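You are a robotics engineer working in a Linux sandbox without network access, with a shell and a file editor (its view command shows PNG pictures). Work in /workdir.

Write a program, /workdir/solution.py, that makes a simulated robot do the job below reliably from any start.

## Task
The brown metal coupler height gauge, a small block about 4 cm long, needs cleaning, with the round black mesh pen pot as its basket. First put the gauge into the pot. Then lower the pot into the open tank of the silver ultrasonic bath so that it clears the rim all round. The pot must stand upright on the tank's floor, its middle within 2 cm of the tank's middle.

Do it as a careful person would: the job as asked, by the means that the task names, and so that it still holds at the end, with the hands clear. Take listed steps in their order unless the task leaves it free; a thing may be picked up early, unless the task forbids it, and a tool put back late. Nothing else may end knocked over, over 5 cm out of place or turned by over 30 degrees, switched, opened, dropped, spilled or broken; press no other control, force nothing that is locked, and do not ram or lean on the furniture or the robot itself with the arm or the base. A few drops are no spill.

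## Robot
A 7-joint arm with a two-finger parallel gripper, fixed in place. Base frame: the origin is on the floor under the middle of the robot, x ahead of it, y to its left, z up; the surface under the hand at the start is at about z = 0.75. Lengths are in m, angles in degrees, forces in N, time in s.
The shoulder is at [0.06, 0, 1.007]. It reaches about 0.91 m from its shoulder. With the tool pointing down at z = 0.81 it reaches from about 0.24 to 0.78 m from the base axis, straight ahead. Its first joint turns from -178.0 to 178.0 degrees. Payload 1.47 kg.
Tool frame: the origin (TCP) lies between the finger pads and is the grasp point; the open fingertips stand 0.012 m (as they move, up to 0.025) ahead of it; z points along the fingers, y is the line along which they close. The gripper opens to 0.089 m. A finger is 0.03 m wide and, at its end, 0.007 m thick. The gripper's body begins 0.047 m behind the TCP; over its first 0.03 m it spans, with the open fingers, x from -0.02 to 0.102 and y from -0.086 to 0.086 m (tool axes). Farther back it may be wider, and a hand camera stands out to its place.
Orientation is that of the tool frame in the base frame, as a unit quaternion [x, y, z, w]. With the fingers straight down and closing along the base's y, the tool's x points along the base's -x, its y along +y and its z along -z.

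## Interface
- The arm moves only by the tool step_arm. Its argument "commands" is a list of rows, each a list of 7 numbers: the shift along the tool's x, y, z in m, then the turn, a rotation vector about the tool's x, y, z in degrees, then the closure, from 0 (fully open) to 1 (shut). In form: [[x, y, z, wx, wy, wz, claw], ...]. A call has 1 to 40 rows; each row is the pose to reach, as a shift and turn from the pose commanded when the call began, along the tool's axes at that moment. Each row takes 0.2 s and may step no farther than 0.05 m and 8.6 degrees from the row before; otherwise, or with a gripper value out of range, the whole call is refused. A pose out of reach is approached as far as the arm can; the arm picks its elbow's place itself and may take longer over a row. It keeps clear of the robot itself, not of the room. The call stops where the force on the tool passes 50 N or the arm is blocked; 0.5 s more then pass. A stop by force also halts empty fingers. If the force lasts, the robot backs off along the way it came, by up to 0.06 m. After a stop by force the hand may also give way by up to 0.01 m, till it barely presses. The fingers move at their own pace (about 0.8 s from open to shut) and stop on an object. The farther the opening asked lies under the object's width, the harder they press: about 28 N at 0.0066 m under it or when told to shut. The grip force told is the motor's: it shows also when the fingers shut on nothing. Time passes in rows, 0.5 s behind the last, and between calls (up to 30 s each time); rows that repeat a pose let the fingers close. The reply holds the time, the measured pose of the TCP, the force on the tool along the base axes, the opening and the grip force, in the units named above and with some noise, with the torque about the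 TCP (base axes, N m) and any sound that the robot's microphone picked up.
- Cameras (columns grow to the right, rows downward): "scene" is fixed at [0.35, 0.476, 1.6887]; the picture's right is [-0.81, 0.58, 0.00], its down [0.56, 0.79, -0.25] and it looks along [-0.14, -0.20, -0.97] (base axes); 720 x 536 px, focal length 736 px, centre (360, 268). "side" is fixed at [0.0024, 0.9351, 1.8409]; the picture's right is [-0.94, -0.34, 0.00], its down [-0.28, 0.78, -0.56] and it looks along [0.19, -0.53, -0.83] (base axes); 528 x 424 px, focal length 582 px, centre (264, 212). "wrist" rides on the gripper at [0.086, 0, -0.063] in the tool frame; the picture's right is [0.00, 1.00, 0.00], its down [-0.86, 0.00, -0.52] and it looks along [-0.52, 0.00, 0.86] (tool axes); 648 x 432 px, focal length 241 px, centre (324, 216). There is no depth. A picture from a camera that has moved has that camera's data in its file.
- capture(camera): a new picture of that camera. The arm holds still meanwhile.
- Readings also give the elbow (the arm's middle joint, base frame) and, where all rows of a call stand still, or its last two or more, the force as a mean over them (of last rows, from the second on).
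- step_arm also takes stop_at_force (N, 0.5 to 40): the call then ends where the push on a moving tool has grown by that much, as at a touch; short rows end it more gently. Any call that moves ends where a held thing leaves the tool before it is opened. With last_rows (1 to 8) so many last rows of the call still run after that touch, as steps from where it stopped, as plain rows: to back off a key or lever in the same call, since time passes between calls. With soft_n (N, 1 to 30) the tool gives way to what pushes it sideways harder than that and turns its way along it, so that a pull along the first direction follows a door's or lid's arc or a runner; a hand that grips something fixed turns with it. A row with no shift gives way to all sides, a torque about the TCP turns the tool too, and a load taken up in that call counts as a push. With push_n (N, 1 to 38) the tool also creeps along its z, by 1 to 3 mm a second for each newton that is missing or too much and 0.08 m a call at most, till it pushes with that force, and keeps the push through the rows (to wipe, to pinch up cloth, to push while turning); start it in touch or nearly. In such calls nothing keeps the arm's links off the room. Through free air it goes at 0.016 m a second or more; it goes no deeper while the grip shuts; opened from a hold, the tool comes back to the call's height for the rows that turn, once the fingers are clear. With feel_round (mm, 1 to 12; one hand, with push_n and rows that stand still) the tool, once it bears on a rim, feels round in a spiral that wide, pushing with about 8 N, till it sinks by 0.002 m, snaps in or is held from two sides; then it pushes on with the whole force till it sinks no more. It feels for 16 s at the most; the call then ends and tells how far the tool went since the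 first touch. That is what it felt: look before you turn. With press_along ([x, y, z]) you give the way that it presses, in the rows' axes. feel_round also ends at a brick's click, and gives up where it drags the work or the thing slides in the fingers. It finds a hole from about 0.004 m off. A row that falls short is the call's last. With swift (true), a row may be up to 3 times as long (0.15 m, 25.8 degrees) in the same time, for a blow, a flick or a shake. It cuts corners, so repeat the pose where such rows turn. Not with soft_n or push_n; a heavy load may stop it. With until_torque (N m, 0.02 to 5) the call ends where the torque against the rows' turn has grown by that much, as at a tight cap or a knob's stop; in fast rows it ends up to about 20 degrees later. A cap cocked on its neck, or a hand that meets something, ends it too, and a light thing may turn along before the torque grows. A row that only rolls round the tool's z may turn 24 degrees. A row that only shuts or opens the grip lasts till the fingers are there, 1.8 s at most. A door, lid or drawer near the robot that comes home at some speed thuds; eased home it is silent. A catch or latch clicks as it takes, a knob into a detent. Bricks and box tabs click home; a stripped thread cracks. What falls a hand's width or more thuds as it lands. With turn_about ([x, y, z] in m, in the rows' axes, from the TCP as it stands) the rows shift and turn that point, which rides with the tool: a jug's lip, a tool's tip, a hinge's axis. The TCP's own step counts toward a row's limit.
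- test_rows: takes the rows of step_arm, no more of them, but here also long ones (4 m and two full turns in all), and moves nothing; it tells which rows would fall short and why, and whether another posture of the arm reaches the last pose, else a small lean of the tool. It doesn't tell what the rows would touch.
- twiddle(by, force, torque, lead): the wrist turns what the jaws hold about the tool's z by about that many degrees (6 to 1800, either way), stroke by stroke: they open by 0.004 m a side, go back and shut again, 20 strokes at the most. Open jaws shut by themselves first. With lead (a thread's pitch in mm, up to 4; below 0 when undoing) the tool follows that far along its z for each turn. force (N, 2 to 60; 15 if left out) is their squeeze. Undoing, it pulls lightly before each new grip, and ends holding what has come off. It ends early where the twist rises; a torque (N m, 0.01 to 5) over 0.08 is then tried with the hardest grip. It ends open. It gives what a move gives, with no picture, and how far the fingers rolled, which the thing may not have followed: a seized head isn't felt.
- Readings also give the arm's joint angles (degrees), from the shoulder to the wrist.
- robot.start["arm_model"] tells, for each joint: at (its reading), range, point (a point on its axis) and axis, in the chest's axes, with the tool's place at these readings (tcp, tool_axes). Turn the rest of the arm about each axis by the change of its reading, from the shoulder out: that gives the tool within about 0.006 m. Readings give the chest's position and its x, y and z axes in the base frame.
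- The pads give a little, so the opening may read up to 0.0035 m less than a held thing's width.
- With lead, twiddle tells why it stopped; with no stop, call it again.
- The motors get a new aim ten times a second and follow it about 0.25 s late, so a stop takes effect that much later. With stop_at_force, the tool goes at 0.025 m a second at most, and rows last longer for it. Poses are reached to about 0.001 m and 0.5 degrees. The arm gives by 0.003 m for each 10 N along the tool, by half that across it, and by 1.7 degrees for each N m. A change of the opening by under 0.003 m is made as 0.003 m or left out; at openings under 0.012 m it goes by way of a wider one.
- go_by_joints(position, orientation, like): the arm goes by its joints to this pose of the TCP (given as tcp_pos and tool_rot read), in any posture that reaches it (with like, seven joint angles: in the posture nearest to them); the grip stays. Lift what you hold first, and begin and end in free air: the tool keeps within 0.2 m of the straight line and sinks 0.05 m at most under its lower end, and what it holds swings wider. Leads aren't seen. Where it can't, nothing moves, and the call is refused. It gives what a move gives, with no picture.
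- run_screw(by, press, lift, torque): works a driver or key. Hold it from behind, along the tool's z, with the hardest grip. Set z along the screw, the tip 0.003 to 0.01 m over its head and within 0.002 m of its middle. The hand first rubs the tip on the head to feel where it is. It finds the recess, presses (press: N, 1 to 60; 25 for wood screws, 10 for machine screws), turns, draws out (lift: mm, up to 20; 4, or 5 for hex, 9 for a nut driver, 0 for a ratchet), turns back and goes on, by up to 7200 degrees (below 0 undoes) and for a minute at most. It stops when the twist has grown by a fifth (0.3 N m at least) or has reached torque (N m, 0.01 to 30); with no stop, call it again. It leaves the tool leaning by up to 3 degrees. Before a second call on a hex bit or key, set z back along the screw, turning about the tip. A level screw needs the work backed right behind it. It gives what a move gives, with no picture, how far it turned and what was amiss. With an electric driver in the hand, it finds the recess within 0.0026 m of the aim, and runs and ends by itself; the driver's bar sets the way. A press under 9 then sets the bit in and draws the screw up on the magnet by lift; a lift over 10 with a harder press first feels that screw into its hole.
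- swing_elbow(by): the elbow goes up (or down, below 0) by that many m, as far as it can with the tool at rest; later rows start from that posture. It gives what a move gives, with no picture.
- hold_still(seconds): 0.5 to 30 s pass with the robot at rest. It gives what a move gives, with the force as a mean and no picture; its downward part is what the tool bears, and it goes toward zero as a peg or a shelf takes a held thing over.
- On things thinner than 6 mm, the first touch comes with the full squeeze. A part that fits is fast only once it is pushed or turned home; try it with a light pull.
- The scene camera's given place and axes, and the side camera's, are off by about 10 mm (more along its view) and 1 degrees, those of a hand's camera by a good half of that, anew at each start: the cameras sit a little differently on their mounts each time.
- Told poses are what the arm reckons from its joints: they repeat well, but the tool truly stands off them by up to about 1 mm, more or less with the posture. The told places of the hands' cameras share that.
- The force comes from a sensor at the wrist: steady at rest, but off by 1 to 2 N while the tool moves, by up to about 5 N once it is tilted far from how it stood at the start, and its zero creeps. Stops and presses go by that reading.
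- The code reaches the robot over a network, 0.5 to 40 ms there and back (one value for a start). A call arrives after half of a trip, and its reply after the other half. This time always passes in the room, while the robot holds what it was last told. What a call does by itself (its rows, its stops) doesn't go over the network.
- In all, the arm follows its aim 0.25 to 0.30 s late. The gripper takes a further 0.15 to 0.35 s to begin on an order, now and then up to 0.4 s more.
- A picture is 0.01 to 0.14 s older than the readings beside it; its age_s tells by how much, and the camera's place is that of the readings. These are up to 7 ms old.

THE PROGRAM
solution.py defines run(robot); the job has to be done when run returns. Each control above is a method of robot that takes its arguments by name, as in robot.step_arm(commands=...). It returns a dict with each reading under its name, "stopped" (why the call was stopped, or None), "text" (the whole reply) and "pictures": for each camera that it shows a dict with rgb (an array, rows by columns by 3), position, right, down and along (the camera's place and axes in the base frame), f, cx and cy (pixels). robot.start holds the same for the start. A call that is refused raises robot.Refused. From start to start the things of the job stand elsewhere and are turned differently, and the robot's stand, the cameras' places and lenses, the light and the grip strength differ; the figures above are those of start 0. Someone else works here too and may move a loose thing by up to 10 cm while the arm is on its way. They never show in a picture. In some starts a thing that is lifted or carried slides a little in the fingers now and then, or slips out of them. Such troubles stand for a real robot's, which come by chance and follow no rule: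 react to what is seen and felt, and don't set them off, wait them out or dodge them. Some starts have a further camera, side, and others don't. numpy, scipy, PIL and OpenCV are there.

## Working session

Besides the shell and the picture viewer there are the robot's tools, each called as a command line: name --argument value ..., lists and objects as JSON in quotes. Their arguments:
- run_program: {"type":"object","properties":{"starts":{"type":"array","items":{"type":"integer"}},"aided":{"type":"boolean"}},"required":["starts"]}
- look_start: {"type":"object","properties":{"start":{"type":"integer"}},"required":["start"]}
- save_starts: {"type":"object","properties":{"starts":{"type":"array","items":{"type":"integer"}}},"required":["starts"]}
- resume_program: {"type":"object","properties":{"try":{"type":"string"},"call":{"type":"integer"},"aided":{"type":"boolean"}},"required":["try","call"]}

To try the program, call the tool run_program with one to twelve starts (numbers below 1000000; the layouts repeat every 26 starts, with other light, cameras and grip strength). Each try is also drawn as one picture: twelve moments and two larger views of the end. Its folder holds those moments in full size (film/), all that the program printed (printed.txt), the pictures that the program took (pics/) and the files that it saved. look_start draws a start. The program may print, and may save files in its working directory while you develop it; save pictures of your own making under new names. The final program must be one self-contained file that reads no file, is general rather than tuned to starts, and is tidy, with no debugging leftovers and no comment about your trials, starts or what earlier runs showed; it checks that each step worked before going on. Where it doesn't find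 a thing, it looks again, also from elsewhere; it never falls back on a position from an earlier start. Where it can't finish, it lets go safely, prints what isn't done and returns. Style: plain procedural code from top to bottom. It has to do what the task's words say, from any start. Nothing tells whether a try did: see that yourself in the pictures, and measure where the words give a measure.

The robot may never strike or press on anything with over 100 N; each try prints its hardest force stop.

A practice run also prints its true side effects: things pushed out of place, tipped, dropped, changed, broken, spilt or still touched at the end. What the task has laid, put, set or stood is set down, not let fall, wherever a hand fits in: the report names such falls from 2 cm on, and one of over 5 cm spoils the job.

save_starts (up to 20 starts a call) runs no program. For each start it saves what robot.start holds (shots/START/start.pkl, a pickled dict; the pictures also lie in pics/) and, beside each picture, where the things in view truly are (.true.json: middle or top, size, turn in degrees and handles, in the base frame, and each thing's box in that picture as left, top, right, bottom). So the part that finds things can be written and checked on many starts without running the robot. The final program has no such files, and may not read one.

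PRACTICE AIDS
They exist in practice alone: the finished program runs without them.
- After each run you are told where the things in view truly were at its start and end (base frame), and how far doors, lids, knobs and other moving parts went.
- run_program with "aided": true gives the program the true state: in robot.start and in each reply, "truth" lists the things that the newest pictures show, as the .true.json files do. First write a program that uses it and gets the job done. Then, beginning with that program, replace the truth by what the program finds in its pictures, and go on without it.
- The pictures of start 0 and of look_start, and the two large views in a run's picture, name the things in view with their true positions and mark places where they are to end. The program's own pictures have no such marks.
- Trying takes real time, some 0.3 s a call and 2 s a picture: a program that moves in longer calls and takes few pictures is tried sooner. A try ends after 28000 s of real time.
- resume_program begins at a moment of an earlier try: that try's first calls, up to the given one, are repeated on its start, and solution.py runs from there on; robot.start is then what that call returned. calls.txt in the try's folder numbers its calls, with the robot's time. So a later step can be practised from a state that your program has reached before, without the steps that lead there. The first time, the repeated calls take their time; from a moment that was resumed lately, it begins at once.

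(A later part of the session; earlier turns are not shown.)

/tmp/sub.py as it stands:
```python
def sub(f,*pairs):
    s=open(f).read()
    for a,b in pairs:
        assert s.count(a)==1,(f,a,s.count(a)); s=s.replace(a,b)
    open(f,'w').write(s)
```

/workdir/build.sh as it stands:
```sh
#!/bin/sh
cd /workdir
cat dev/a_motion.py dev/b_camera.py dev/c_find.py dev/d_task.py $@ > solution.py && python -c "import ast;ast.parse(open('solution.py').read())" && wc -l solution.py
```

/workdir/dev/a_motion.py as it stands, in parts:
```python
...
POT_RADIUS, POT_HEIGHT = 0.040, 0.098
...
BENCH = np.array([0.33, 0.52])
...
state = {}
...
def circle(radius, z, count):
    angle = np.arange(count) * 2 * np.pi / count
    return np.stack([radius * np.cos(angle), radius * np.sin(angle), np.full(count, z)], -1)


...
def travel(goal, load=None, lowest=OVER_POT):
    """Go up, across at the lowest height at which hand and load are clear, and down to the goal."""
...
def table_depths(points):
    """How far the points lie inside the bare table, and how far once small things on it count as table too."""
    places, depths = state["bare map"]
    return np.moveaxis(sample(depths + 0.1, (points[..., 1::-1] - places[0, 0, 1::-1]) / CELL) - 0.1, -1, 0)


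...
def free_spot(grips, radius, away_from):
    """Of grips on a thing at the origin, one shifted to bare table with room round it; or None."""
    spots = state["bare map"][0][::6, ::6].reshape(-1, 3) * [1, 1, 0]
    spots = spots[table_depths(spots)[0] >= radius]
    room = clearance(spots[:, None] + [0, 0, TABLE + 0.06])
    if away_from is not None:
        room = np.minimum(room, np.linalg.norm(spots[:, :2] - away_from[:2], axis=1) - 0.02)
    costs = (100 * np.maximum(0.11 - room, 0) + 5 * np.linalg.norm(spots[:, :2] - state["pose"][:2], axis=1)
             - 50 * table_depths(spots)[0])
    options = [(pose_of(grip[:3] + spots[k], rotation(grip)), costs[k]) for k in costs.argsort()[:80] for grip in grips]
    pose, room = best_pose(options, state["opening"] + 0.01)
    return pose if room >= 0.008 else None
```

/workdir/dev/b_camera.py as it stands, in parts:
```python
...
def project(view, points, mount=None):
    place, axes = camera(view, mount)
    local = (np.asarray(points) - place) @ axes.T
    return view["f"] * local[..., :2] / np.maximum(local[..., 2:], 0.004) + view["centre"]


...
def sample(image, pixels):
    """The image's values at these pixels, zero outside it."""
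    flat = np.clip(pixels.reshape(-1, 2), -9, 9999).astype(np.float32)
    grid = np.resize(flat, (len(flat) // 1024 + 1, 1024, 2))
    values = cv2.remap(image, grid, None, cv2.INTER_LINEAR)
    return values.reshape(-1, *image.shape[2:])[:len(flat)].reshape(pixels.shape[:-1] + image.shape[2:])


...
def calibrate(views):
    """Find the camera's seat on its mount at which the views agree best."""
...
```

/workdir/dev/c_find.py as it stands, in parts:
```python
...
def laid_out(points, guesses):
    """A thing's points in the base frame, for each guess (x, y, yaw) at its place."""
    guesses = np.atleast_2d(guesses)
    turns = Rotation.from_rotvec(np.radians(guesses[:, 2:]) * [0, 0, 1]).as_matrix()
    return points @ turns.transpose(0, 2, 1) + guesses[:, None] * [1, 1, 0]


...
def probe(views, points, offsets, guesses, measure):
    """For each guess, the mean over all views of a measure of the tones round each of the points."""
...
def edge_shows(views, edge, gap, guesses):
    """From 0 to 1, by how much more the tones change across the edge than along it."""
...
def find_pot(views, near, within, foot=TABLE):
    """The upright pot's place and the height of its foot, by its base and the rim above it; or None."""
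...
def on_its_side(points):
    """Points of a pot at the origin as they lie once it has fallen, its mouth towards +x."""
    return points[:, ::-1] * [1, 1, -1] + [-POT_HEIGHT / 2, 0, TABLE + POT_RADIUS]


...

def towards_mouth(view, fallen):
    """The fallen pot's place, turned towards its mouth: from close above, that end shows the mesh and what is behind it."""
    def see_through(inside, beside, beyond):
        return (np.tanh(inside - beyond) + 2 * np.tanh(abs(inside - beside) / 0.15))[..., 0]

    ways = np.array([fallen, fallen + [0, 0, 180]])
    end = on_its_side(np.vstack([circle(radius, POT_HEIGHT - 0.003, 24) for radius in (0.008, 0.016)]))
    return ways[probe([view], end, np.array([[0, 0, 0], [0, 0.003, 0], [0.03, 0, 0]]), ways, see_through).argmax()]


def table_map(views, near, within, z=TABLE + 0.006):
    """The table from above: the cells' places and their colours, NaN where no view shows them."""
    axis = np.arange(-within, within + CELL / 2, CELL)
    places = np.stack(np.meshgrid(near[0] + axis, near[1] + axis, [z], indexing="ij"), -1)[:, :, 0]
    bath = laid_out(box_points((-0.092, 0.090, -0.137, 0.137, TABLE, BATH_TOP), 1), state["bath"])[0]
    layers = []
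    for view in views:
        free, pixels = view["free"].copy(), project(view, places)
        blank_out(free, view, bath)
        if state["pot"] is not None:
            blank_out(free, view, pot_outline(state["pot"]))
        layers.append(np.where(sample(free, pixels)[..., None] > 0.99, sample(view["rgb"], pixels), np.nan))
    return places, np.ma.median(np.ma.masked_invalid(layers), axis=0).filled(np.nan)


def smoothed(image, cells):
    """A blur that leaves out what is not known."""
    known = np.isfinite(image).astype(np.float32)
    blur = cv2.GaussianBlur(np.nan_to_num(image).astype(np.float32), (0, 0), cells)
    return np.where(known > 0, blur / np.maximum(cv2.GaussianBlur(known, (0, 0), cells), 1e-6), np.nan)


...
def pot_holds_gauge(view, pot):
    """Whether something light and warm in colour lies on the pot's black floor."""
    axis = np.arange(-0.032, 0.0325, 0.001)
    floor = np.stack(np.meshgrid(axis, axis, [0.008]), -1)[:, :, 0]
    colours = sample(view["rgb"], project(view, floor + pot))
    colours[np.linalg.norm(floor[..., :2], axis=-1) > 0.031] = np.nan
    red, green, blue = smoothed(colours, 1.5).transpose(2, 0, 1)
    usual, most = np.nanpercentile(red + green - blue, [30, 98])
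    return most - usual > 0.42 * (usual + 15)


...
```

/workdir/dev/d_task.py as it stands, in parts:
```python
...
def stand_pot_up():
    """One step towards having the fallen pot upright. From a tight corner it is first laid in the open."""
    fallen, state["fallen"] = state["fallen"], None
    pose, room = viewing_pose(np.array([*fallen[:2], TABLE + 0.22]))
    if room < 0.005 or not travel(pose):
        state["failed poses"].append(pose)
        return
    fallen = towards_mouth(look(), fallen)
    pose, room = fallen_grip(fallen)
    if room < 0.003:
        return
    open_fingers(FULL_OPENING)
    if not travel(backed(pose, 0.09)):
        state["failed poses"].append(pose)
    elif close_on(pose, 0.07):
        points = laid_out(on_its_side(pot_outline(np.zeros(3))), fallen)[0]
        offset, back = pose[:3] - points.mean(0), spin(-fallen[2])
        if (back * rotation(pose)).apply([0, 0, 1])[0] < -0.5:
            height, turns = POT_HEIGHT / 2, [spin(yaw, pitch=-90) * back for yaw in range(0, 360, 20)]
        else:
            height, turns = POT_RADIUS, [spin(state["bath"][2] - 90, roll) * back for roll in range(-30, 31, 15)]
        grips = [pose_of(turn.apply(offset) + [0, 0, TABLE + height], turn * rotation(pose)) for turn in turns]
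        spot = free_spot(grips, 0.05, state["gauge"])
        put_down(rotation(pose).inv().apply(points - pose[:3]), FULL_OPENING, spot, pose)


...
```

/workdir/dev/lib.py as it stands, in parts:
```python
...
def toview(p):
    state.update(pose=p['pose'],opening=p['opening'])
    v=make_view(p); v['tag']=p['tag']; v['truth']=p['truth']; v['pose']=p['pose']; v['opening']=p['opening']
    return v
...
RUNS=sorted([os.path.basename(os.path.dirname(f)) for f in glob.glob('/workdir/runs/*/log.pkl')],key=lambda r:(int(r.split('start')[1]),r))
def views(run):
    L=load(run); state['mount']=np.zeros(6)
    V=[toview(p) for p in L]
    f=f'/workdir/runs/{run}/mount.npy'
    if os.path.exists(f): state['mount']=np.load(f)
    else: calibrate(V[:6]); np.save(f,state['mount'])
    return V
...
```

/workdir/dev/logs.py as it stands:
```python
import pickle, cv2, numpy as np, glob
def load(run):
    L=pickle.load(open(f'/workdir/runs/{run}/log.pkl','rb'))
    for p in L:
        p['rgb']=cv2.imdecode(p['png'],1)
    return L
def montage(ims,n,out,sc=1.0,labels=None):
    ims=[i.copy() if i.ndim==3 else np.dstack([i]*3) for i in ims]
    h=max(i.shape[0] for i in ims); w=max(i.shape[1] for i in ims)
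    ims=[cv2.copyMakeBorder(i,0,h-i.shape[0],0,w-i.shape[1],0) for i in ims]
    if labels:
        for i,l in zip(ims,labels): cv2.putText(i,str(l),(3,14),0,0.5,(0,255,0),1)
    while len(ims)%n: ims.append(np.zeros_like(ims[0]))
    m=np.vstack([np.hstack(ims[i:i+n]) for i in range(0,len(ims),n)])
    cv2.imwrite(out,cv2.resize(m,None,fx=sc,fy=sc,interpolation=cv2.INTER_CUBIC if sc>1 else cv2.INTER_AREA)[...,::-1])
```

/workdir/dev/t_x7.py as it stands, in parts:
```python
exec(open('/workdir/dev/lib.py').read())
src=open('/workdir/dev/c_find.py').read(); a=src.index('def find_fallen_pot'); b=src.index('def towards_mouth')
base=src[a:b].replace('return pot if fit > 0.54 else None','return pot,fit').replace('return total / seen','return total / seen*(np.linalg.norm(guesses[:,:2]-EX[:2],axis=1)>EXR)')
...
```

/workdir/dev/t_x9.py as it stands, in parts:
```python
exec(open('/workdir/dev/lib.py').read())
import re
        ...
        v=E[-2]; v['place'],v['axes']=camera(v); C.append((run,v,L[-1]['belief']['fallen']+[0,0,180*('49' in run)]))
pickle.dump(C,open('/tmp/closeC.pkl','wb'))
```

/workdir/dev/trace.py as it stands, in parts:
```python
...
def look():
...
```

```bash
cd /workdir && cat > dev/t_x11.py <<'EOF'
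exec(open('/workdir/dev/lib.py').read())
C=pickle.load(open('/tmp/closeC.pkl','rb')); state['mount']=np.zeros(6); R=[]
def arc(z,n=20):
    a=np.radians(np.linspace(125,235,n)); return on_its_side(np.stack([0.04*np.cos(a),0.04*np.sin(a),np.full(n,z)],-1))
for run,v,pot in C:
    zs=np.arange(-0.008,0.107,0.0005)
    e=np.array([edge_shows([v],(arc(z),np.tile([1.,0,0],(20,1))),0.001,pot)[0] for z in zs])
    pk=[(round(zs[i]*1000,1),round(float(e[i]),2)) for i in range(2,len(e)-2) if e[i]==e[i-2:i+3].max() and e[i]>0.12]
    print(run,*pk)
EOF
python dev/t_x11.py | sed 's/np.float64//g'
```

```text
038_start70 ((-1.5), 0.42) ((9.0), 0.41) ((16.0), 0.13) ((19.0), 0.14) ((22.5), 0.13) ((25.5), 0.16) ((35.5), 0.16) ((42.0), 0.15) ((49.0), 0.19) ((52.0), 0.12) ((55.0), 0.18) ((58.5), 0.14) ((68.5), 0.22) ((71.5), 0.18) ((75.0), 0.28) ((78.0), 0.2) ((81.5), 0.17) ((84.5), 0.13) ((89.0), 0.33) ((93.5), 0.28) ((96.0), 0.3)
039_start70 ((3.5), 0.43) ((13.5), 0.4) ((17.5), 0.12) ((21.0), 0.19) ((24.5), 0.13) ((27.0), 0.15) ((37.5), 0.14) ((41.5), 0.14) ((61.0), 0.2) ((64.0), 0.15) ((78.0), 0.22) ((81.0), 0.28) ((84.5), 0.32) ((87.0), 0.16) ((94.5), 0.28) ((102.0), 0.26)
039_start70 ((3.5), 0.43) ((13.5), 0.41) ((20.5), 0.17) ((24.0), 0.12) ((58.0), 0.13) ((60.5), 0.16) ((64.0), 0.15) ((74.0), 0.16) ((77.5), 0.23) ((80.5), 0.26) ((83.5), 0.15) ((90.0), 0.17) ((93.5), 0.24) ((102.0), 0.31)
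039_start70 ((6.5), 0.41) ((16.5), 0.41) ((20.0), 0.15) ((23.5), 0.25) ((33.5), 0.14) ((53.5), 0.14) ((60.5), 0.2) ((77.0), 0.16) ((80.5), 0.27) ((84.0), 0.29) ((86.5), 0.26) ((97.5), 0.3) ((105.0), 0.32)
039_start70 ((8.0), 0.46) ((17.5), 0.41) ((22.0), 0.13) ((25.5), 0.15) ((28.5), 0.17) ((35.0), 0.12) ((38.5), 0.15) ((52.0), 0.14) ((62.0), 0.15) ((68.5), 0.12) ((72.0), 0.12) ((75.0), 0.18) ((78.5), 0.15) ((82.0), 0.15) ((85.0), 0.17) ((88.0), 0.25) ((98.5), 0.28)
039_start70 ((-2.5), 0.4) ((7.0), 0.42) ((15.0), 0.14) ((18.0), 0.2) ((48.5), 0.12) ((55.0), 0.13) ((74.5), 0.18) ((77.5), 0.23) ((81.5), 0.18) ((88.5), 0.23) ((93.5), 0.39) ((96.0), 0.34)
039_start70 ((-3.0), 0.41) ((6.5), 0.4) ((17.5), 0.14) ((28.0), 0.13) ((41.5), 0.16) ((48.0), 0.15) ((74.0), 0.14) ((77.0), 0.19) ((83.5), 0.15) ((88.5), 0.28) ((93.0), 0.32)
039_start70 ((-2.5), 0.39) ((7.0), 0.41) ((8.5), 0.37) ((15.5), 0.14) ((38.0), 0.15) ((58.5), 0.14) ((62.0), 0.16) ((75.5), 0.2) ((77.0), 0.13) ((78.5), 0.18) ((81.5), 0.13) ((90.0), 0.37) ((93.5), 0.33) ((96.5), 0.35)
039_start70 ((-2.0), 0.44) ((8.0), 0.38) ((15.5), 0.16) ((19.0), 0.18) ((25.5), 0.15) ((45.5), 0.21) ((52.5), 0.14) ((66.0), 0.16) ((75.5), 0.23) ((79.0), 0.23) ((82.0), 0.18) ((85.5), 0.13) ((90.0), 0.33) ((94.5), 0.32) ((97.0), 0.29)
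039_start70 ((-2.0), 0.45) ((7.5), 0.42) ((15.0), 0.13) ((19.0), 0.12) ((25.5), 0.14) ((42.0), 0.19) ((45.5), 0.15) ((48.5), 0.19) ((52.0), 0.13) ((68.5), 0.2) ((75.0), 0.16) ((78.5), 0.16) ((82.0), 0.15) ((90.0), 0.31) ((95.5), 0.29)
039_start70 ((-2.0), 0.43) ((7.5), 0.39) ((19.0), 0.19) ((42.5), 0.12) ((62.0), 0.13) ((69.0), 0.13) ((71.5), 0.15) ((75.5), 0.25) ((78.5), 0.21) ((82.0), 0.25) ((85.0), 0.15) ((89.0), 0.29) ((95.0), 0.34) ((96.5), 0.34)
039_start70 ((-2.0), 0.45) ((7.5), 0.42) ((15.5), 0.16) ((49.0), 0.16) ((52.0), 0.12) ((55.5), 0.12) ((59.0), 0.16) ((62.0), 0.13) ((72.0), 0.13) ((75.5), 0.21) ((79.0), 0.18) ((82.0), 0.22) ((85.5), 0.14) ((90.5), 0.39) ((97.0), 0.35)
037_start33 ((2.0), 0.3) ((12.5), 0.18) ((20.5), 0.2) ((24.0), 0.25) ((26.5), 0.14) ((78.0), 0.12) ((80.0), 0.13) ((82.5), 0.18) ((86.5), 0.24) ((89.5), 0.17) ((94.5), 0.45) ((101.0), 0.41)
034_start49 ((-1.0), 0.48) ((8.0), 0.51) ((10.0), 0.46) ((16.5), 0.2) ((30.0), 0.13) ((39.5), 0.12) ((43.5), 0.13) ((46.5), 0.18) ((50.0), 0.13) ((53.0), 0.12) ((56.0), 0.17) ((59.5), 0.19) ((62.5), 0.17) ((65.5), 0.13) ((69.0), 0.12) ((72.5), 0.13) ((75.5), 0.18) ((79.0), 0.18) ((82.0), 0.17) ((89.5), 0.38) ((95.0), 0.4)
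035_start55 ((-1.0), 0.4) ((7.0), 0.48) ((9.0), 0.31) ((12.0), 0.14) ((52.5), 0.16) ((55.0), 0.15) ((74.5), 0.14) ((77.5), 0.15) ((84.5), 0.18) ((89.0), 0.26) ((94.0), 0.37) ((96.0), 0.34)
031_start70 ((-2.0), 0.42) ((7.0), 0.44) ((15.0), 0.12) ((54.5), 0.18) ((61.0), 0.18) ((64.5), 0.19) ((67.5), 0.21) ((71.0), 0.13) ((74.0), 0.16) ((78.0), 0.17) ((80.5), 0.17) ((84.0), 0.23) ((88.5), 0.34) ((93.0), 0.34) ((95.0), 0.41)
032_start70 ((2.5), 0.44) ((12.5), 0.41) ((20.0), 0.2) ((47.0), 0.17) ((50.5), 0.12) ((54.0), 0.13) ((60.0), 0.13) ((63.5), 0.16) ((77.0), 0.17) ((80.5), 0.24) ((83.0), 0.19) ((86.5), 0.13) ((94.5), 0.19) ((99.5), 0.17) ((102.0), 0.29)
036_start73 ((-2.0), 0.43) ((7.0), 0.46) ((9.0), 0.38) ((12.5), 0.24) ((15.5), 0.19) ((19.0), 0.19) ((25.5), 0.19) ((28.5), 0.13) ((45.5), 0.18) ((62.0), 0.13) ((64.5), 0.13) ((68.0), 0.18) ((71.5), 0.25) ((78.0), 0.13) ((80.5), 0.2) ((84.5), 0.16) ((89.0), 0.48) ((93.5), 0.38) ((95.5), 0.4)
```

```bash
cd /workdir && cat > dev/t_x12.py <<'EOF'
exec(open('/workdir/dev/lib.py').read())
C=pickle.load(open('/tmp/closeC.pkl','rb')); state['mount']=np.zeros(6); R=[]
for run,v,pot in C:
    out=[]
    for gap in (0.001,0.0015):
        arcs=on_its_side(np.vstack([circle(POT_RADIUS,z,64)[22:43] for z in (0,0.010,POT_HEIGHT-0.007,POT_HEIGHT)]))
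        sh=laid_out(np.linspace([-0.01,0,0],[0.01,0,0],41),pot)[0]
        s=[edge_shows([v],(arcs,np.array([[1.,0,0]])),gap,sh+[0,0,pot[2]+f]) for f in (0,180)]
        out+=[s[0].max(),s[1].max(),s[0].max()-s[1].max(),s[0].argmax()/2-10]
    print(run,np.round(out,2))
EOF
python dev/t_x12.py | sed 's/np.float64//g'
```

```text
038_start70 [ 0.33  0.21  0.12 -1.5   0.31  0.17  0.14 -1.5 ]
039_start70 [0.32 0.24 0.08 4.   0.28 0.21 0.07 3.5 ]
039_start70 [0.32 0.17 0.15 3.5  0.3  0.19 0.11 3.5 ]
039_start70 [0.35 0.21 0.14 6.5  0.3  0.2  0.11 6.5 ]
039_start70 [0.32 0.2  0.12 8.   0.3  0.21 0.09 7.5 ]
039_start70 [ 0.34  0.22  0.12 -2.5   0.32  0.25  0.06 -2.5 ]
039_start70 [ 0.31  0.19  0.12 -3.5   0.29  0.21  0.08 -3.5 ]
039_start70 [ 0.34  0.18  0.16 -2.    0.31  0.18  0.13 -1.  ]
039_start70 [ 0.33  0.19  0.14 -2.    0.29  0.21  0.08 -1.  ]
039_start70 [ 0.33  0.18  0.15 -2.    0.28  0.21  0.06 -1.  ]
039_start70 [ 0.34  0.2   0.14 -2.    0.31  0.21  0.1  -2.5 ]
039_start70 [ 0.35  0.22  0.13 -2.    0.31  0.24  0.07 -0.5 ]
037_start33 [0.29 0.17 0.11 3.   0.29 0.19 0.1  3.5 ]
034_start49 [ 0.41  0.29  0.13 -1.5   0.39  0.27  0.11 -1.5 ]
035_start55 [ 0.27  0.13  0.15 -3.    0.26  0.2   0.06 -3.5 ]
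031_start70 [ 0.39  0.22  0.17 -2.5   0.38  0.19  0.19 -2.5 ]
032_start70 [0.28 0.2  0.08 2.5  0.24 0.22 0.03 2.5 ]
036_start73 [ 0.4   0.25  0.15 -2.5   0.35  0.25  0.11 -2.5 ]
```

```bash
cd /workdir && cat > /tmp/e1.py <<'EOF'
exec(open('/tmp/sub.py').read())
s=open('dev/c_find.py').read(); a=s.index('def towards_mouth'); b=s.index('def table_map')
s=s[:a]+'''def refine_fallen_pot(view, fallen):
    """The fallen pot's place as seen from close above, turned towards its mouth; or None.
    The band round its base is broader than its rim, and the table shows through its mouth."""
    places = laid_out(np.linspace([-0.01, 0, 0], [0.01, 0, 0], 41), fallen)[0]
    guesses = np.vstack([places + [0, 0, fallen[2] + flip] for flip in (0, 180)])
    arcs = np.vstack([circle(POT_RADIUS, z, 64)[22:43] for z in (0, 0.010, POT_HEIGHT - 0.007, POT_HEIGHT)])
    along = np.array([[1.0, 0, 0]])
    bands = edge_shows([view], (on_its_side(arcs), along), 0.001, guesses)
    see_through = probe([view], on_its_side(circle(0.012, POT_HEIGHT - 0.003, 24)), [0, 0.03 * along], guesses,
                        lambda mouth, beyond: np.tanh(mouth - beyond)[..., 0])
    best = np.argmax(bands + 0.15 * see_through)
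    return guesses[best] if bands[best] > 0.15 else None


'''+s[b:]
open('dev/c_find.py','w').write(s)
sub('dev/d_task.py',('''    if room < 0.005 or not travel(pose):
        state["failed poses"].append(pose)
        return
    fallen = towards_mouth(look(), fallen)
''','''    fallen = refine_fallen_pot(look(), fallen) if room >= 0.005 and travel(pose) else None
    if fallen is None:
        return
'''))
EOF
python /tmp/e1.py; sed -i 's/towards_mouth/refine_fallen_pot/' dev/trace.py; cat > dev/t_x13.py <<'EOF'
exec(open('/workdir/dev/lib.py').read())
src=open('/workdir/dev/c_find.py').read(); a=src.index('def refine_fallen_pot'); b=src.index('def table_map')
exec(src[a:b].replace('return guesses[best] if bands[best] > 0.15 else None','t=bands+0.15*see_through; return guesses[best],round(bands[best],2),round(t[:41].max()-t[41:].max(),2)'))
V=views('039_start70'); print('false',refine_fallen_pot(V[62],np.array([0.114,0.753,10])))
C=pickle.load(open('/tmp/closeC.pkl','rb')); state['mount']=np.zeros(6); R=[]
for run,v,pot in C:
    print(run,*refine_fallen_pot(v,pot),'| off',[refine_fallen_pot(v,pot+d)[1:] for d in ([0.004,0,0],[-0.004,0,0],[0,0,4],[0,0,-4])],'| away',[refine_fallen_pot(v,pot+d)[1] for d in ([-0.1,0,0],[0.1,0,0],[-0.1,0.05,90])])
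EOF
python dev/t_x13.py | sed 's/np.float32//g;s/np.float64//g'
```

```text
false (array([  0.1238,   0.7547, 190.    ]), (0.03), (-0.05))
038_start70 [  0.2171   0.4625 266.    ] 0.33 0.18 | off [((0.25), (0.19)), ((0.28), (0.16)), ((0.29), (0.21)), ((0.3), (0.19))] | away [(0.06), (0.0), (0.24)]
039_start70 [  0.2204   0.352  262.    ] 0.32 0.12 | off [((0.22), (0.13)), ((0.25), (0.13)), ((0.24), (0.07)), ((0.28), (0.19))] | away [(0.03), (0.08), (0.23)]
039_start70 [  0.2194   0.3516 260.    ] 0.32 0.21 | off [((0.2), (0.15)), ((0.27), (0.16)), ((0.24), (0.11)), ((0.25), (0.22))] | away [(0.04), (0.01), (0.19)]
039_start70 [  0.2088   0.3445 268.    ] 0.35 0.16 | off [((0.24), (0.1)), ((0.29), (0.14)), ((0.26), (0.12)), ((0.32), (0.18))] | away [(0.0), (0.13), (0.21)]
039_start70 [  0.2107   0.35   -92.    ] 0.32 0.15 | off [((0.25), (0.12)), ((0.29), (0.17)), ((0.27), (0.15)), ((0.29), (0.21))] | away [(0.0), (0.05), (0.2)]
039_start70 [  0.2592   0.6135 -94.    ] 0.34 0.15 | off [((0.23), (0.17)), ((0.36), (0.18)), ((0.35), (0.15)), ((0.3), (0.19))] | away [(0.0), (0.13), (0.07)]
039_start70 [  0.2661   0.6135 -92.    ] 0.31 0.14 | off [((0.23), (0.15)), ((0.33), (0.15)), ((0.33), (0.17)), ((0.26), (0.16))] | away [(0.0), (0.17), (0.0)]
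039_start70 [  0.3092   0.595  264.    ] 0.34 0.15 | off [((0.24), (0.1)), ((0.29), (0.12)), ((0.32), (0.13)), ((0.32), (0.17))] | away [(0.0), (0.12), (0.08)]
039_start70 [  0.2311   0.558  266.    ] 0.33 0.15 | off [((0.25), (0.14)), ((0.29), (0.12)), ((0.32), (0.16)), ((0.31), (0.18))] | away [(0.01), (0.0), (0.35)]
039_start70 [  0.2311   0.558  -94.    ] 0.33 0.17 | off [((0.23), (0.14)), ((0.31), (0.16)), ((0.35), (0.18)), ((0.3), (0.18))] | away [(0.0), (0.0), (0.35)]
039_start70 [  0.2312   0.558  264.    ] 0.34 0.19 | off [((0.25), (0.18)), ((0.32), (0.17)), ((0.34), (0.16)), ((0.24), (0.16))] | away [(0.03), (0.0), (0.29)]
039_start70 [  0.2461   0.558  -92.    ] 0.35 0.14 | off [((0.28), (0.17)), ((0.27), (0.12)), ((0.31), (0.19)), ((0.3), (0.16))] | away [(0.05), (0.05), (0.38)]
037_start33 [ 0.2888  0.465  94.    ] 0.29 0.15 | off [((0.25), (0.14)), ((0.23), (0.14)), ((0.31), (0.14)), ((0.24), (0.15))] | away [(0.0), (0.01), (0.33)]
034_start49 [  0.3226   0.6416 336.    ] 0.41 0.2 | off [((0.43), (0.25)), ((0.34), (0.16)), ((0.3), (0.13)), ((0.4), (0.23))] | away [(0.13), (0.13), (0.0)]
035_start55 [  0.2931   0.5435 268.    ] 0.27 0.22 | off [((0.25), (0.2)), ((0.2), (0.15)), ((0.29), (0.2)), ((0.23), (0.21))] | away [(0.06), (0.0), (0.26)]
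031_start70 [  0.2172   0.4635 -94.    ] 0.39 0.25 | off [((0.28), (0.24)), ((0.22), (0.13)), ((0.32), (0.18)), ((0.29), (0.22))] | away [(0.0), (0.0), (0.26)]
032_start70 [  0.2207   0.3525 262.    ] 0.28 0.18 | off [((0.2), (0.15)), ((0.24), (0.17)), ((0.2), (0.11)), ((0.24), (0.17))] | away [(0.0), (0.0), (0.25)]
036_start73 [  0.3301   0.6765 -92.    ] 0.4 0.11 | off [((0.27), (0.11)), ((0.3), (0.08)), ((0.37), (0.1)), ((0.29), (0.14))] | away [(0.0), (0.1), (0.17)]
```

```bash
cd /workdir && cat > /tmp/e1.py <<'EOF'
exec(open('/tmp/sub.py').read())
s=open('dev/c_find.py').read(); a=s.index('def refine_fallen_pot'); b=s.index('def table_map')
s=s[:a]+'''def refine_fallen_pot(view, fallen):
    """The fallen pot's place as seen from close above, turned towards its mouth; None if no mesh shows there.
    The band round its base is broader than its rim, and the table shows through its mouth."""
    def arcs(heights):
        return on_its_side(np.vstack([circle(POT_RADIUS, z, 64)[22:43] for z in heights]))

    along, aside = np.array([[1.0, 0, 0]]), np.array([[0, 0.0015, 0]])
    mesh = probe([view], arcs(np.linspace(0.02, 0.08, 13)), [0, aside, -aside], fallen,
                 lambda middle, left, right: np.tanh(abs(2 * middle - left - right) / 0.3)[..., 0])[0]
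    places = laid_out(np.linspace(-0.01, 0.01, 41)[:, None] * along, fallen)[0]
    guesses = np.vstack([places + [0, 0, fallen[2] + flip] for flip in (0, 180)])
    bands = edge_shows([view], (arcs([0, 0.010, POT_HEIGHT - 0.007, POT_HEIGHT]), along), 0.001, guesses)
    see_through = probe([view], on_its_side(circle(0.012, POT_HEIGHT - 0.003, 24)), [0, 0.03 * along], guesses,
                        lambda mouth, beyond: np.tanh(mouth - beyond)[..., 0])
    return guesses[np.argmax(bands + 0.15 * see_through)] if mesh > 0.38 else None


'''+s[b:]
open('dev/c_find.py','w').write(s)
EOF
python /tmp/e1.py; cat > dev/t_x13.py <<'EOF'
exec(open('/workdir/dev/lib.py').read())
src=open('/workdir/dev/c_find.py').read(); a=src.index('def refine_fallen_pot'); b=src.index('def table_map')
exec(src[a:b].replace('if mesh > 0.38 else None',',round(float(mesh),2)'))
V=views('039_start70'); print('false',refine_fallen_pot(V[62],np.array([0.114,0.753,10])))
C=pickle.load(open('/tmp/closeC.pkl','rb')); state['mount']=np.zeros(6); R=[]
for run,v,pot in C:
    print(run,*refine_fallen_pot(v,pot),'| away',[refine_fallen_pot(v,pot+d)[1] for d in ([-0.1,0,0],[0.1,0,0],[-0.1,0.05,90])])
EOF
python dev/t_x13.py | sed 's/np.float32//g;s/np.float64//g'
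```

```text
false (array([  0.1238,   0.7547, 190.    ]), 0.3)
038_start70 [  0.2171   0.4625 266.    ] 0.57 | away [0.13, 0.06, 0.19]
039_start70 [  0.2204   0.352  262.    ] 0.54 | away [0.1, 0.09, 0.13]
039_start70 [  0.2194   0.3516 260.    ] 0.56 | away [0.09, 0.09, 0.13]
039_start70 [  0.2088   0.3445 268.    ] 0.53 | away [0.09, 0.14, 0.15]
039_start70 [  0.2107   0.35   -92.    ] 0.52 | away [0.09, 0.17, 0.15]
039_start70 [  0.2592   0.6135 -94.    ] 0.59 | away [0.19, 0.05, 0.17]
039_start70 [  0.2661   0.6135 -92.    ] 0.58 | away [0.25, 0.08, 0.15]
039_start70 [  0.3092   0.595  264.    ] 0.55 | away [0.15, 0.04, 0.08]
039_start70 [  0.2311   0.558  266.    ] 0.6 | away [0.16, 0.11, 0.09]
039_start70 [  0.2311   0.558  -94.    ] 0.58 | away [0.18, 0.11, 0.08]
039_start70 [  0.2312   0.558  264.    ] 0.58 | away [0.17, 0.1, 0.09]
039_start70 [  0.2461   0.558  -92.    ] 0.56 | away [0.18, 0.09, 0.1]
037_start33 [ 0.2888  0.465  94.    ] 0.62 | away [0.11, 0.04, 0.14]
034_start49 [  0.3226   0.6416 336.    ] 0.56 | away [0.2, 0.09, 0.14]
035_start55 [  0.2931   0.5435 268.    ] 0.63 | away [0.1, 0.1, 0.03]
031_start70 [  0.2172   0.4635 -94.    ] 0.53 | away [0.06, 0.06, 0.11]
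032_start70 [  0.2207   0.3525 262.    ] 0.53 | away [0.12, 0.11, 0.11]
036_start73 [  0.3301   0.6765 -92.    ] 0.64 | away [0.09, 0.11, 0.14]
```

```bash
cd /workdir && cat > dev/t_x14.py <<'EOF'
exec(open('/workdir/dev/lib.py').read())
S=[]
for run in RUNS:
    if int(run[:3])<13: continue
    L=load(run); f=f'/workdir/runs/{run}/mount.npy'
    if not L[0]['truth'] or len(L)<6: continue
    state['mount']=np.zeros(6)
    if os.path.exists(f): state['mount']=np.load(f)
    else: calibrate([toview(p) for p in L[:6]]); np.save(f,state['mount'])
    n=0
    for p in L:
        if p['tag']!='look_into_pot' or 'pen pot' not in p['truth']: continue
        t=p['truth']['pen pot']; g=p['truth'].get('brown height gauge')
        if t.get('tilt',0)>10 or t['centre'][2]>0.81 or np.linalg.norm(np.array(t['centre'][:2])-p['belief']['pot'][:2])>0.012: continue
        v=toview(p); pot=find_pot([v],p['belief']['pot'],0.02)
        if pot is None: continue
        axis=np.arange(-0.040,0.0405,0.001); floor=np.stack(np.meshgrid(axis,axis,[0.008]),-1)[:,:,0]
        inside=g is not None and np.linalg.norm(np.array(g['centre'][:2])-pot[:2])<0.04
        S.append((run,inside,g and g['centre'][2],sample(v['rgb'],project(v,floor+pot))))
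        n+=1
        if n>5 and int(run[:3])<38: break
pickle.dump(S,open('/tmp/holds.pkl','wb')); print(len(S))
EOF
time python dev/t_x14.py
cat > dev/t_x15.py <<'EOF'
exec(open('/workdir/dev/lib.py').read())
S=pickle.load(open('/tmp/holds.pkl','rb'))
axis=np.arange(-0.040,0.0405,0.001); rr=np.hypot(*np.meshgrid(axis,axis))
for R,sm,pc in ((0.031,1.5,98),(0.031,1.5,99.3),(0.031,1.0,99),(0.031,1.0,99.5),(0.032,1.2,99.5),(0.030,1.2,99.5)):
    out=[]
    for run,ins,z,c in S:
        c=c.copy(); c[rr>R]=np.nan
        r,g,b=smoothed(c,sm).transpose(2,0,1); u,m=np.nanpercentile(r+g-b,[30,pc]); out.append((m-u)/(u+15))
    out=np.array(out); I=np.array([bool(s[1]) for s in S])
    print(R,sm,pc,'empty top',np.sort(out[~I])[-5:].round(2),'full low',[(S[k][0],round(float(out[k]),2)) for k in np.argsort(np.where(I,out,9))[:6]])
EOF
python dev/t_x15.py
```

```text
233
0.031 1.5 98 empty top [0.2  0.2  0.2  0.21 0.22] full low [('038_start70', 0.22), ('028_start59', 0.23), ('030_start73', 0.25), ('039_start70', 0.4), ('026_start51', 0.61), ('023_start50', 0.69)]
0.031 1.5 99.3 empty top [0.21 0.21 0.22 0.22 0.25] full low [('038_start70', 0.41), ('028_start59', 0.49), ('030_start73', 0.5), ('039_start70', 0.7), ('026_start51', 0.8), ('024_start47', 1.03)]
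0.031 1.0 99 empty top [0.21 0.22 0.22 0.22 0.24] full low [('038_start70', 0.39), ('028_start59', 0.55), ('030_start73', 0.6), ('039_start70', 0.72), ('026_start51', 0.93), ('028_start55', 0.99)]
0.031 1.0 99.5 empty top [0.22 0.22 0.22 0.23 0.26] full low [('038_start70', 0.54), ('028_start59', 0.66), ('030_start73', 0.78), ('039_start70', 0.91), ('026_start51', 1.03), ('024_start47', 1.27)]
0.032 1.2 99.5 empty top [0.22 0.23 0.23 0.23 0.26] full low [('038_start70', 0.49), ('028_start59', 0.56), ('030_start73', 0.65), ('039_start70', 0.84), ('026_start51', 0.95), ('024_start47', 1.15)]
0.03 1.2 99.5 empty top [0.21 0.22 0.22 0.22 0.25] full low [('038_start70', 0.58), ('030_start73', 0.69), ('028_start59', 0.7), ('039_start70', 0.85), ('026_start51', 0.99), ('023_start41', 1.2)]
real	0m33.828s
user	0m36.207s
sys	0m2.546s
```

```bash
cd /workdir && cat > /tmp/e1.py <<'EOF'
exec(open('/tmp/sub.py').read())
sub('dev/c_find.py',('axis=-1) > 0.031] = np.nan','axis=-1) > 0.030] = np.nan'),
('red, green, blue = smoothed(colours, 1.5).transpose(2, 0, 1)\n    usual, most = np.nanpercentile(red + green - blue, [30, 98])','red, green, blue = smoothed(colours, 1.2).transpose(2, 0, 1)\n    usual, most = np.nanpercentile(red + green - blue, [30, 99.5])'))
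sub('dev/a_motion.py',('''    costs = (100 * np.maximum(0.11 - room, 0) + 5 * np.linalg.norm(spots[:, :2] - state["pose"][:2], axis=1)
             - 50 * table_depths(spots)[0])
''','''    costs = (100 * np.maximum(0.11 - room, 0) + 5 * np.linalg.norm(spots[:, :2] - BENCH, axis=1)
             - 50 * table_depths(spots)[0])
'''))
EOF
python /tmp/e1.py; ./build.sh dev/trace.py
```

```text
1075 solution.py
```

resume_program --try "030_start70" --call 223 --aided true

```text
start 70: the program ran to its end; ended at 1568 s after 471 calls; force stops 0; side effects: none; picture: runs/040_start70/film.png
truly, at the start (base frame, m): brown height gauge middle [0.221, 0.6, 0.756], turned 64.0 degrees; pen pot middle [0.245, 0.51, 0.799], turned 162.0 degrees; bath top [0.426, 0.421, 0.81], turned -93.0 degrees; wheelset middle [0.034, 0.465, 0.768], turned -59.0 degrees; wheelset middle [0.044, 0.524, 0.768], turned -102.0 degrees; wheelset middle [0.036, 0.542, 0.768], turned -86.0 degrees; flat wagon middle [0.11, 0.42, 0.772], turned -90.0 degrees; goods van middle [0.11, 0.57, 0.787], turned -90.0 degrees; track rubber middle [-0.18, 0.46, 0.76], turned -75.0 degrees; open wagon middle [-0.04, 0.68, 0.785], turned -90.0 degrees
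truly, at the end (base frame, m): brown height gauge middle [0.406, 0.402, 0.832], turned 138.0 degrees; pen pot middle [0.426, 0.421, 0.859], turned 132.0 degrees; bath top [0.426, 0.421, 0.81], turned -93.0 degrees; ultrasonic bath middle [0.426, 0.421, 0.84], turned -93.0 degrees; ultrasonic bath timer knob middle [0.328, 0.393, 0.782], turned to 0.0 degrees (shut 0.0, open 270.0); ultrasonic bath plug middle [0.577, 0.59, 0.86], turned -90.0 degrees; ultrasonic bath cord middle [0.556, 0.559, 0.774]; wash bottle middle [0.429, 0.655, 0.855], turned 180.0 degrees; throttle plug middle [0.577, 0.7, 0.86], turned -90.0 degrees; flat wagon middle [0.11, 0.42, 0.772], turned -90.0 degrees
truly, parts that move: ultrasonic bath timer knob turns from 0 (shut) to 270 (open) degrees: 0 at the start, 0 to 0 on the way, 0 at the end; ultrasonic bath power button slides from 0 (shut) to 2 (open) mm: -0 at the start, -0 to -0 on the way, -0 at the end; label printer power button slides from 0 (shut) to 2 (open) mm: -0 at the start, -0 to -0 on the way, -0 at the end; throttle power key slides from 0 (shut) to 2 (open) mm: -0 at the start, -0 to -0 on the way, -0 at the end; direction slider slides from 0 (shut) to 18 (open) mm: 18 at the start, 18 to 18 on the way, 18 at the end; speed knob turns from 0 (shut) to 270 (open) degrees: 0 at the start, 0 to 0 on the way, 0 at the end; open wagon axle turns from 0 (shut) to 360 (open) degrees: -0 at the start, -0 to -0 on the way, -0 at the end
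slip at [0.218, 0.33, 0.859, -99.901, 2.599, 14.943] ['stand_pot_up']
slip at [0.216, 0.326, 0.871, -100.063, 2.694, 14.85] ['stand_pot_up']
slip at [0.229, 0.53, 0.868, -92.185, 6.645, 43.561] ['stand_pot_up']
slip at [0.231, 0.443, 0.857, -92.01, 6.413, 43.727] ['stand_pot_up']
slip at [0.233, 0.487, 0.892, -94.212, 0.09, 0.24] ['stand_pot_up']
slip at [0.245, 0.425, 0.912, -82.637, 8.697, 40.226] ['stand_pot_up']
Done: the gauge is in the pot, and the pot stands in the middle of the tank.
```

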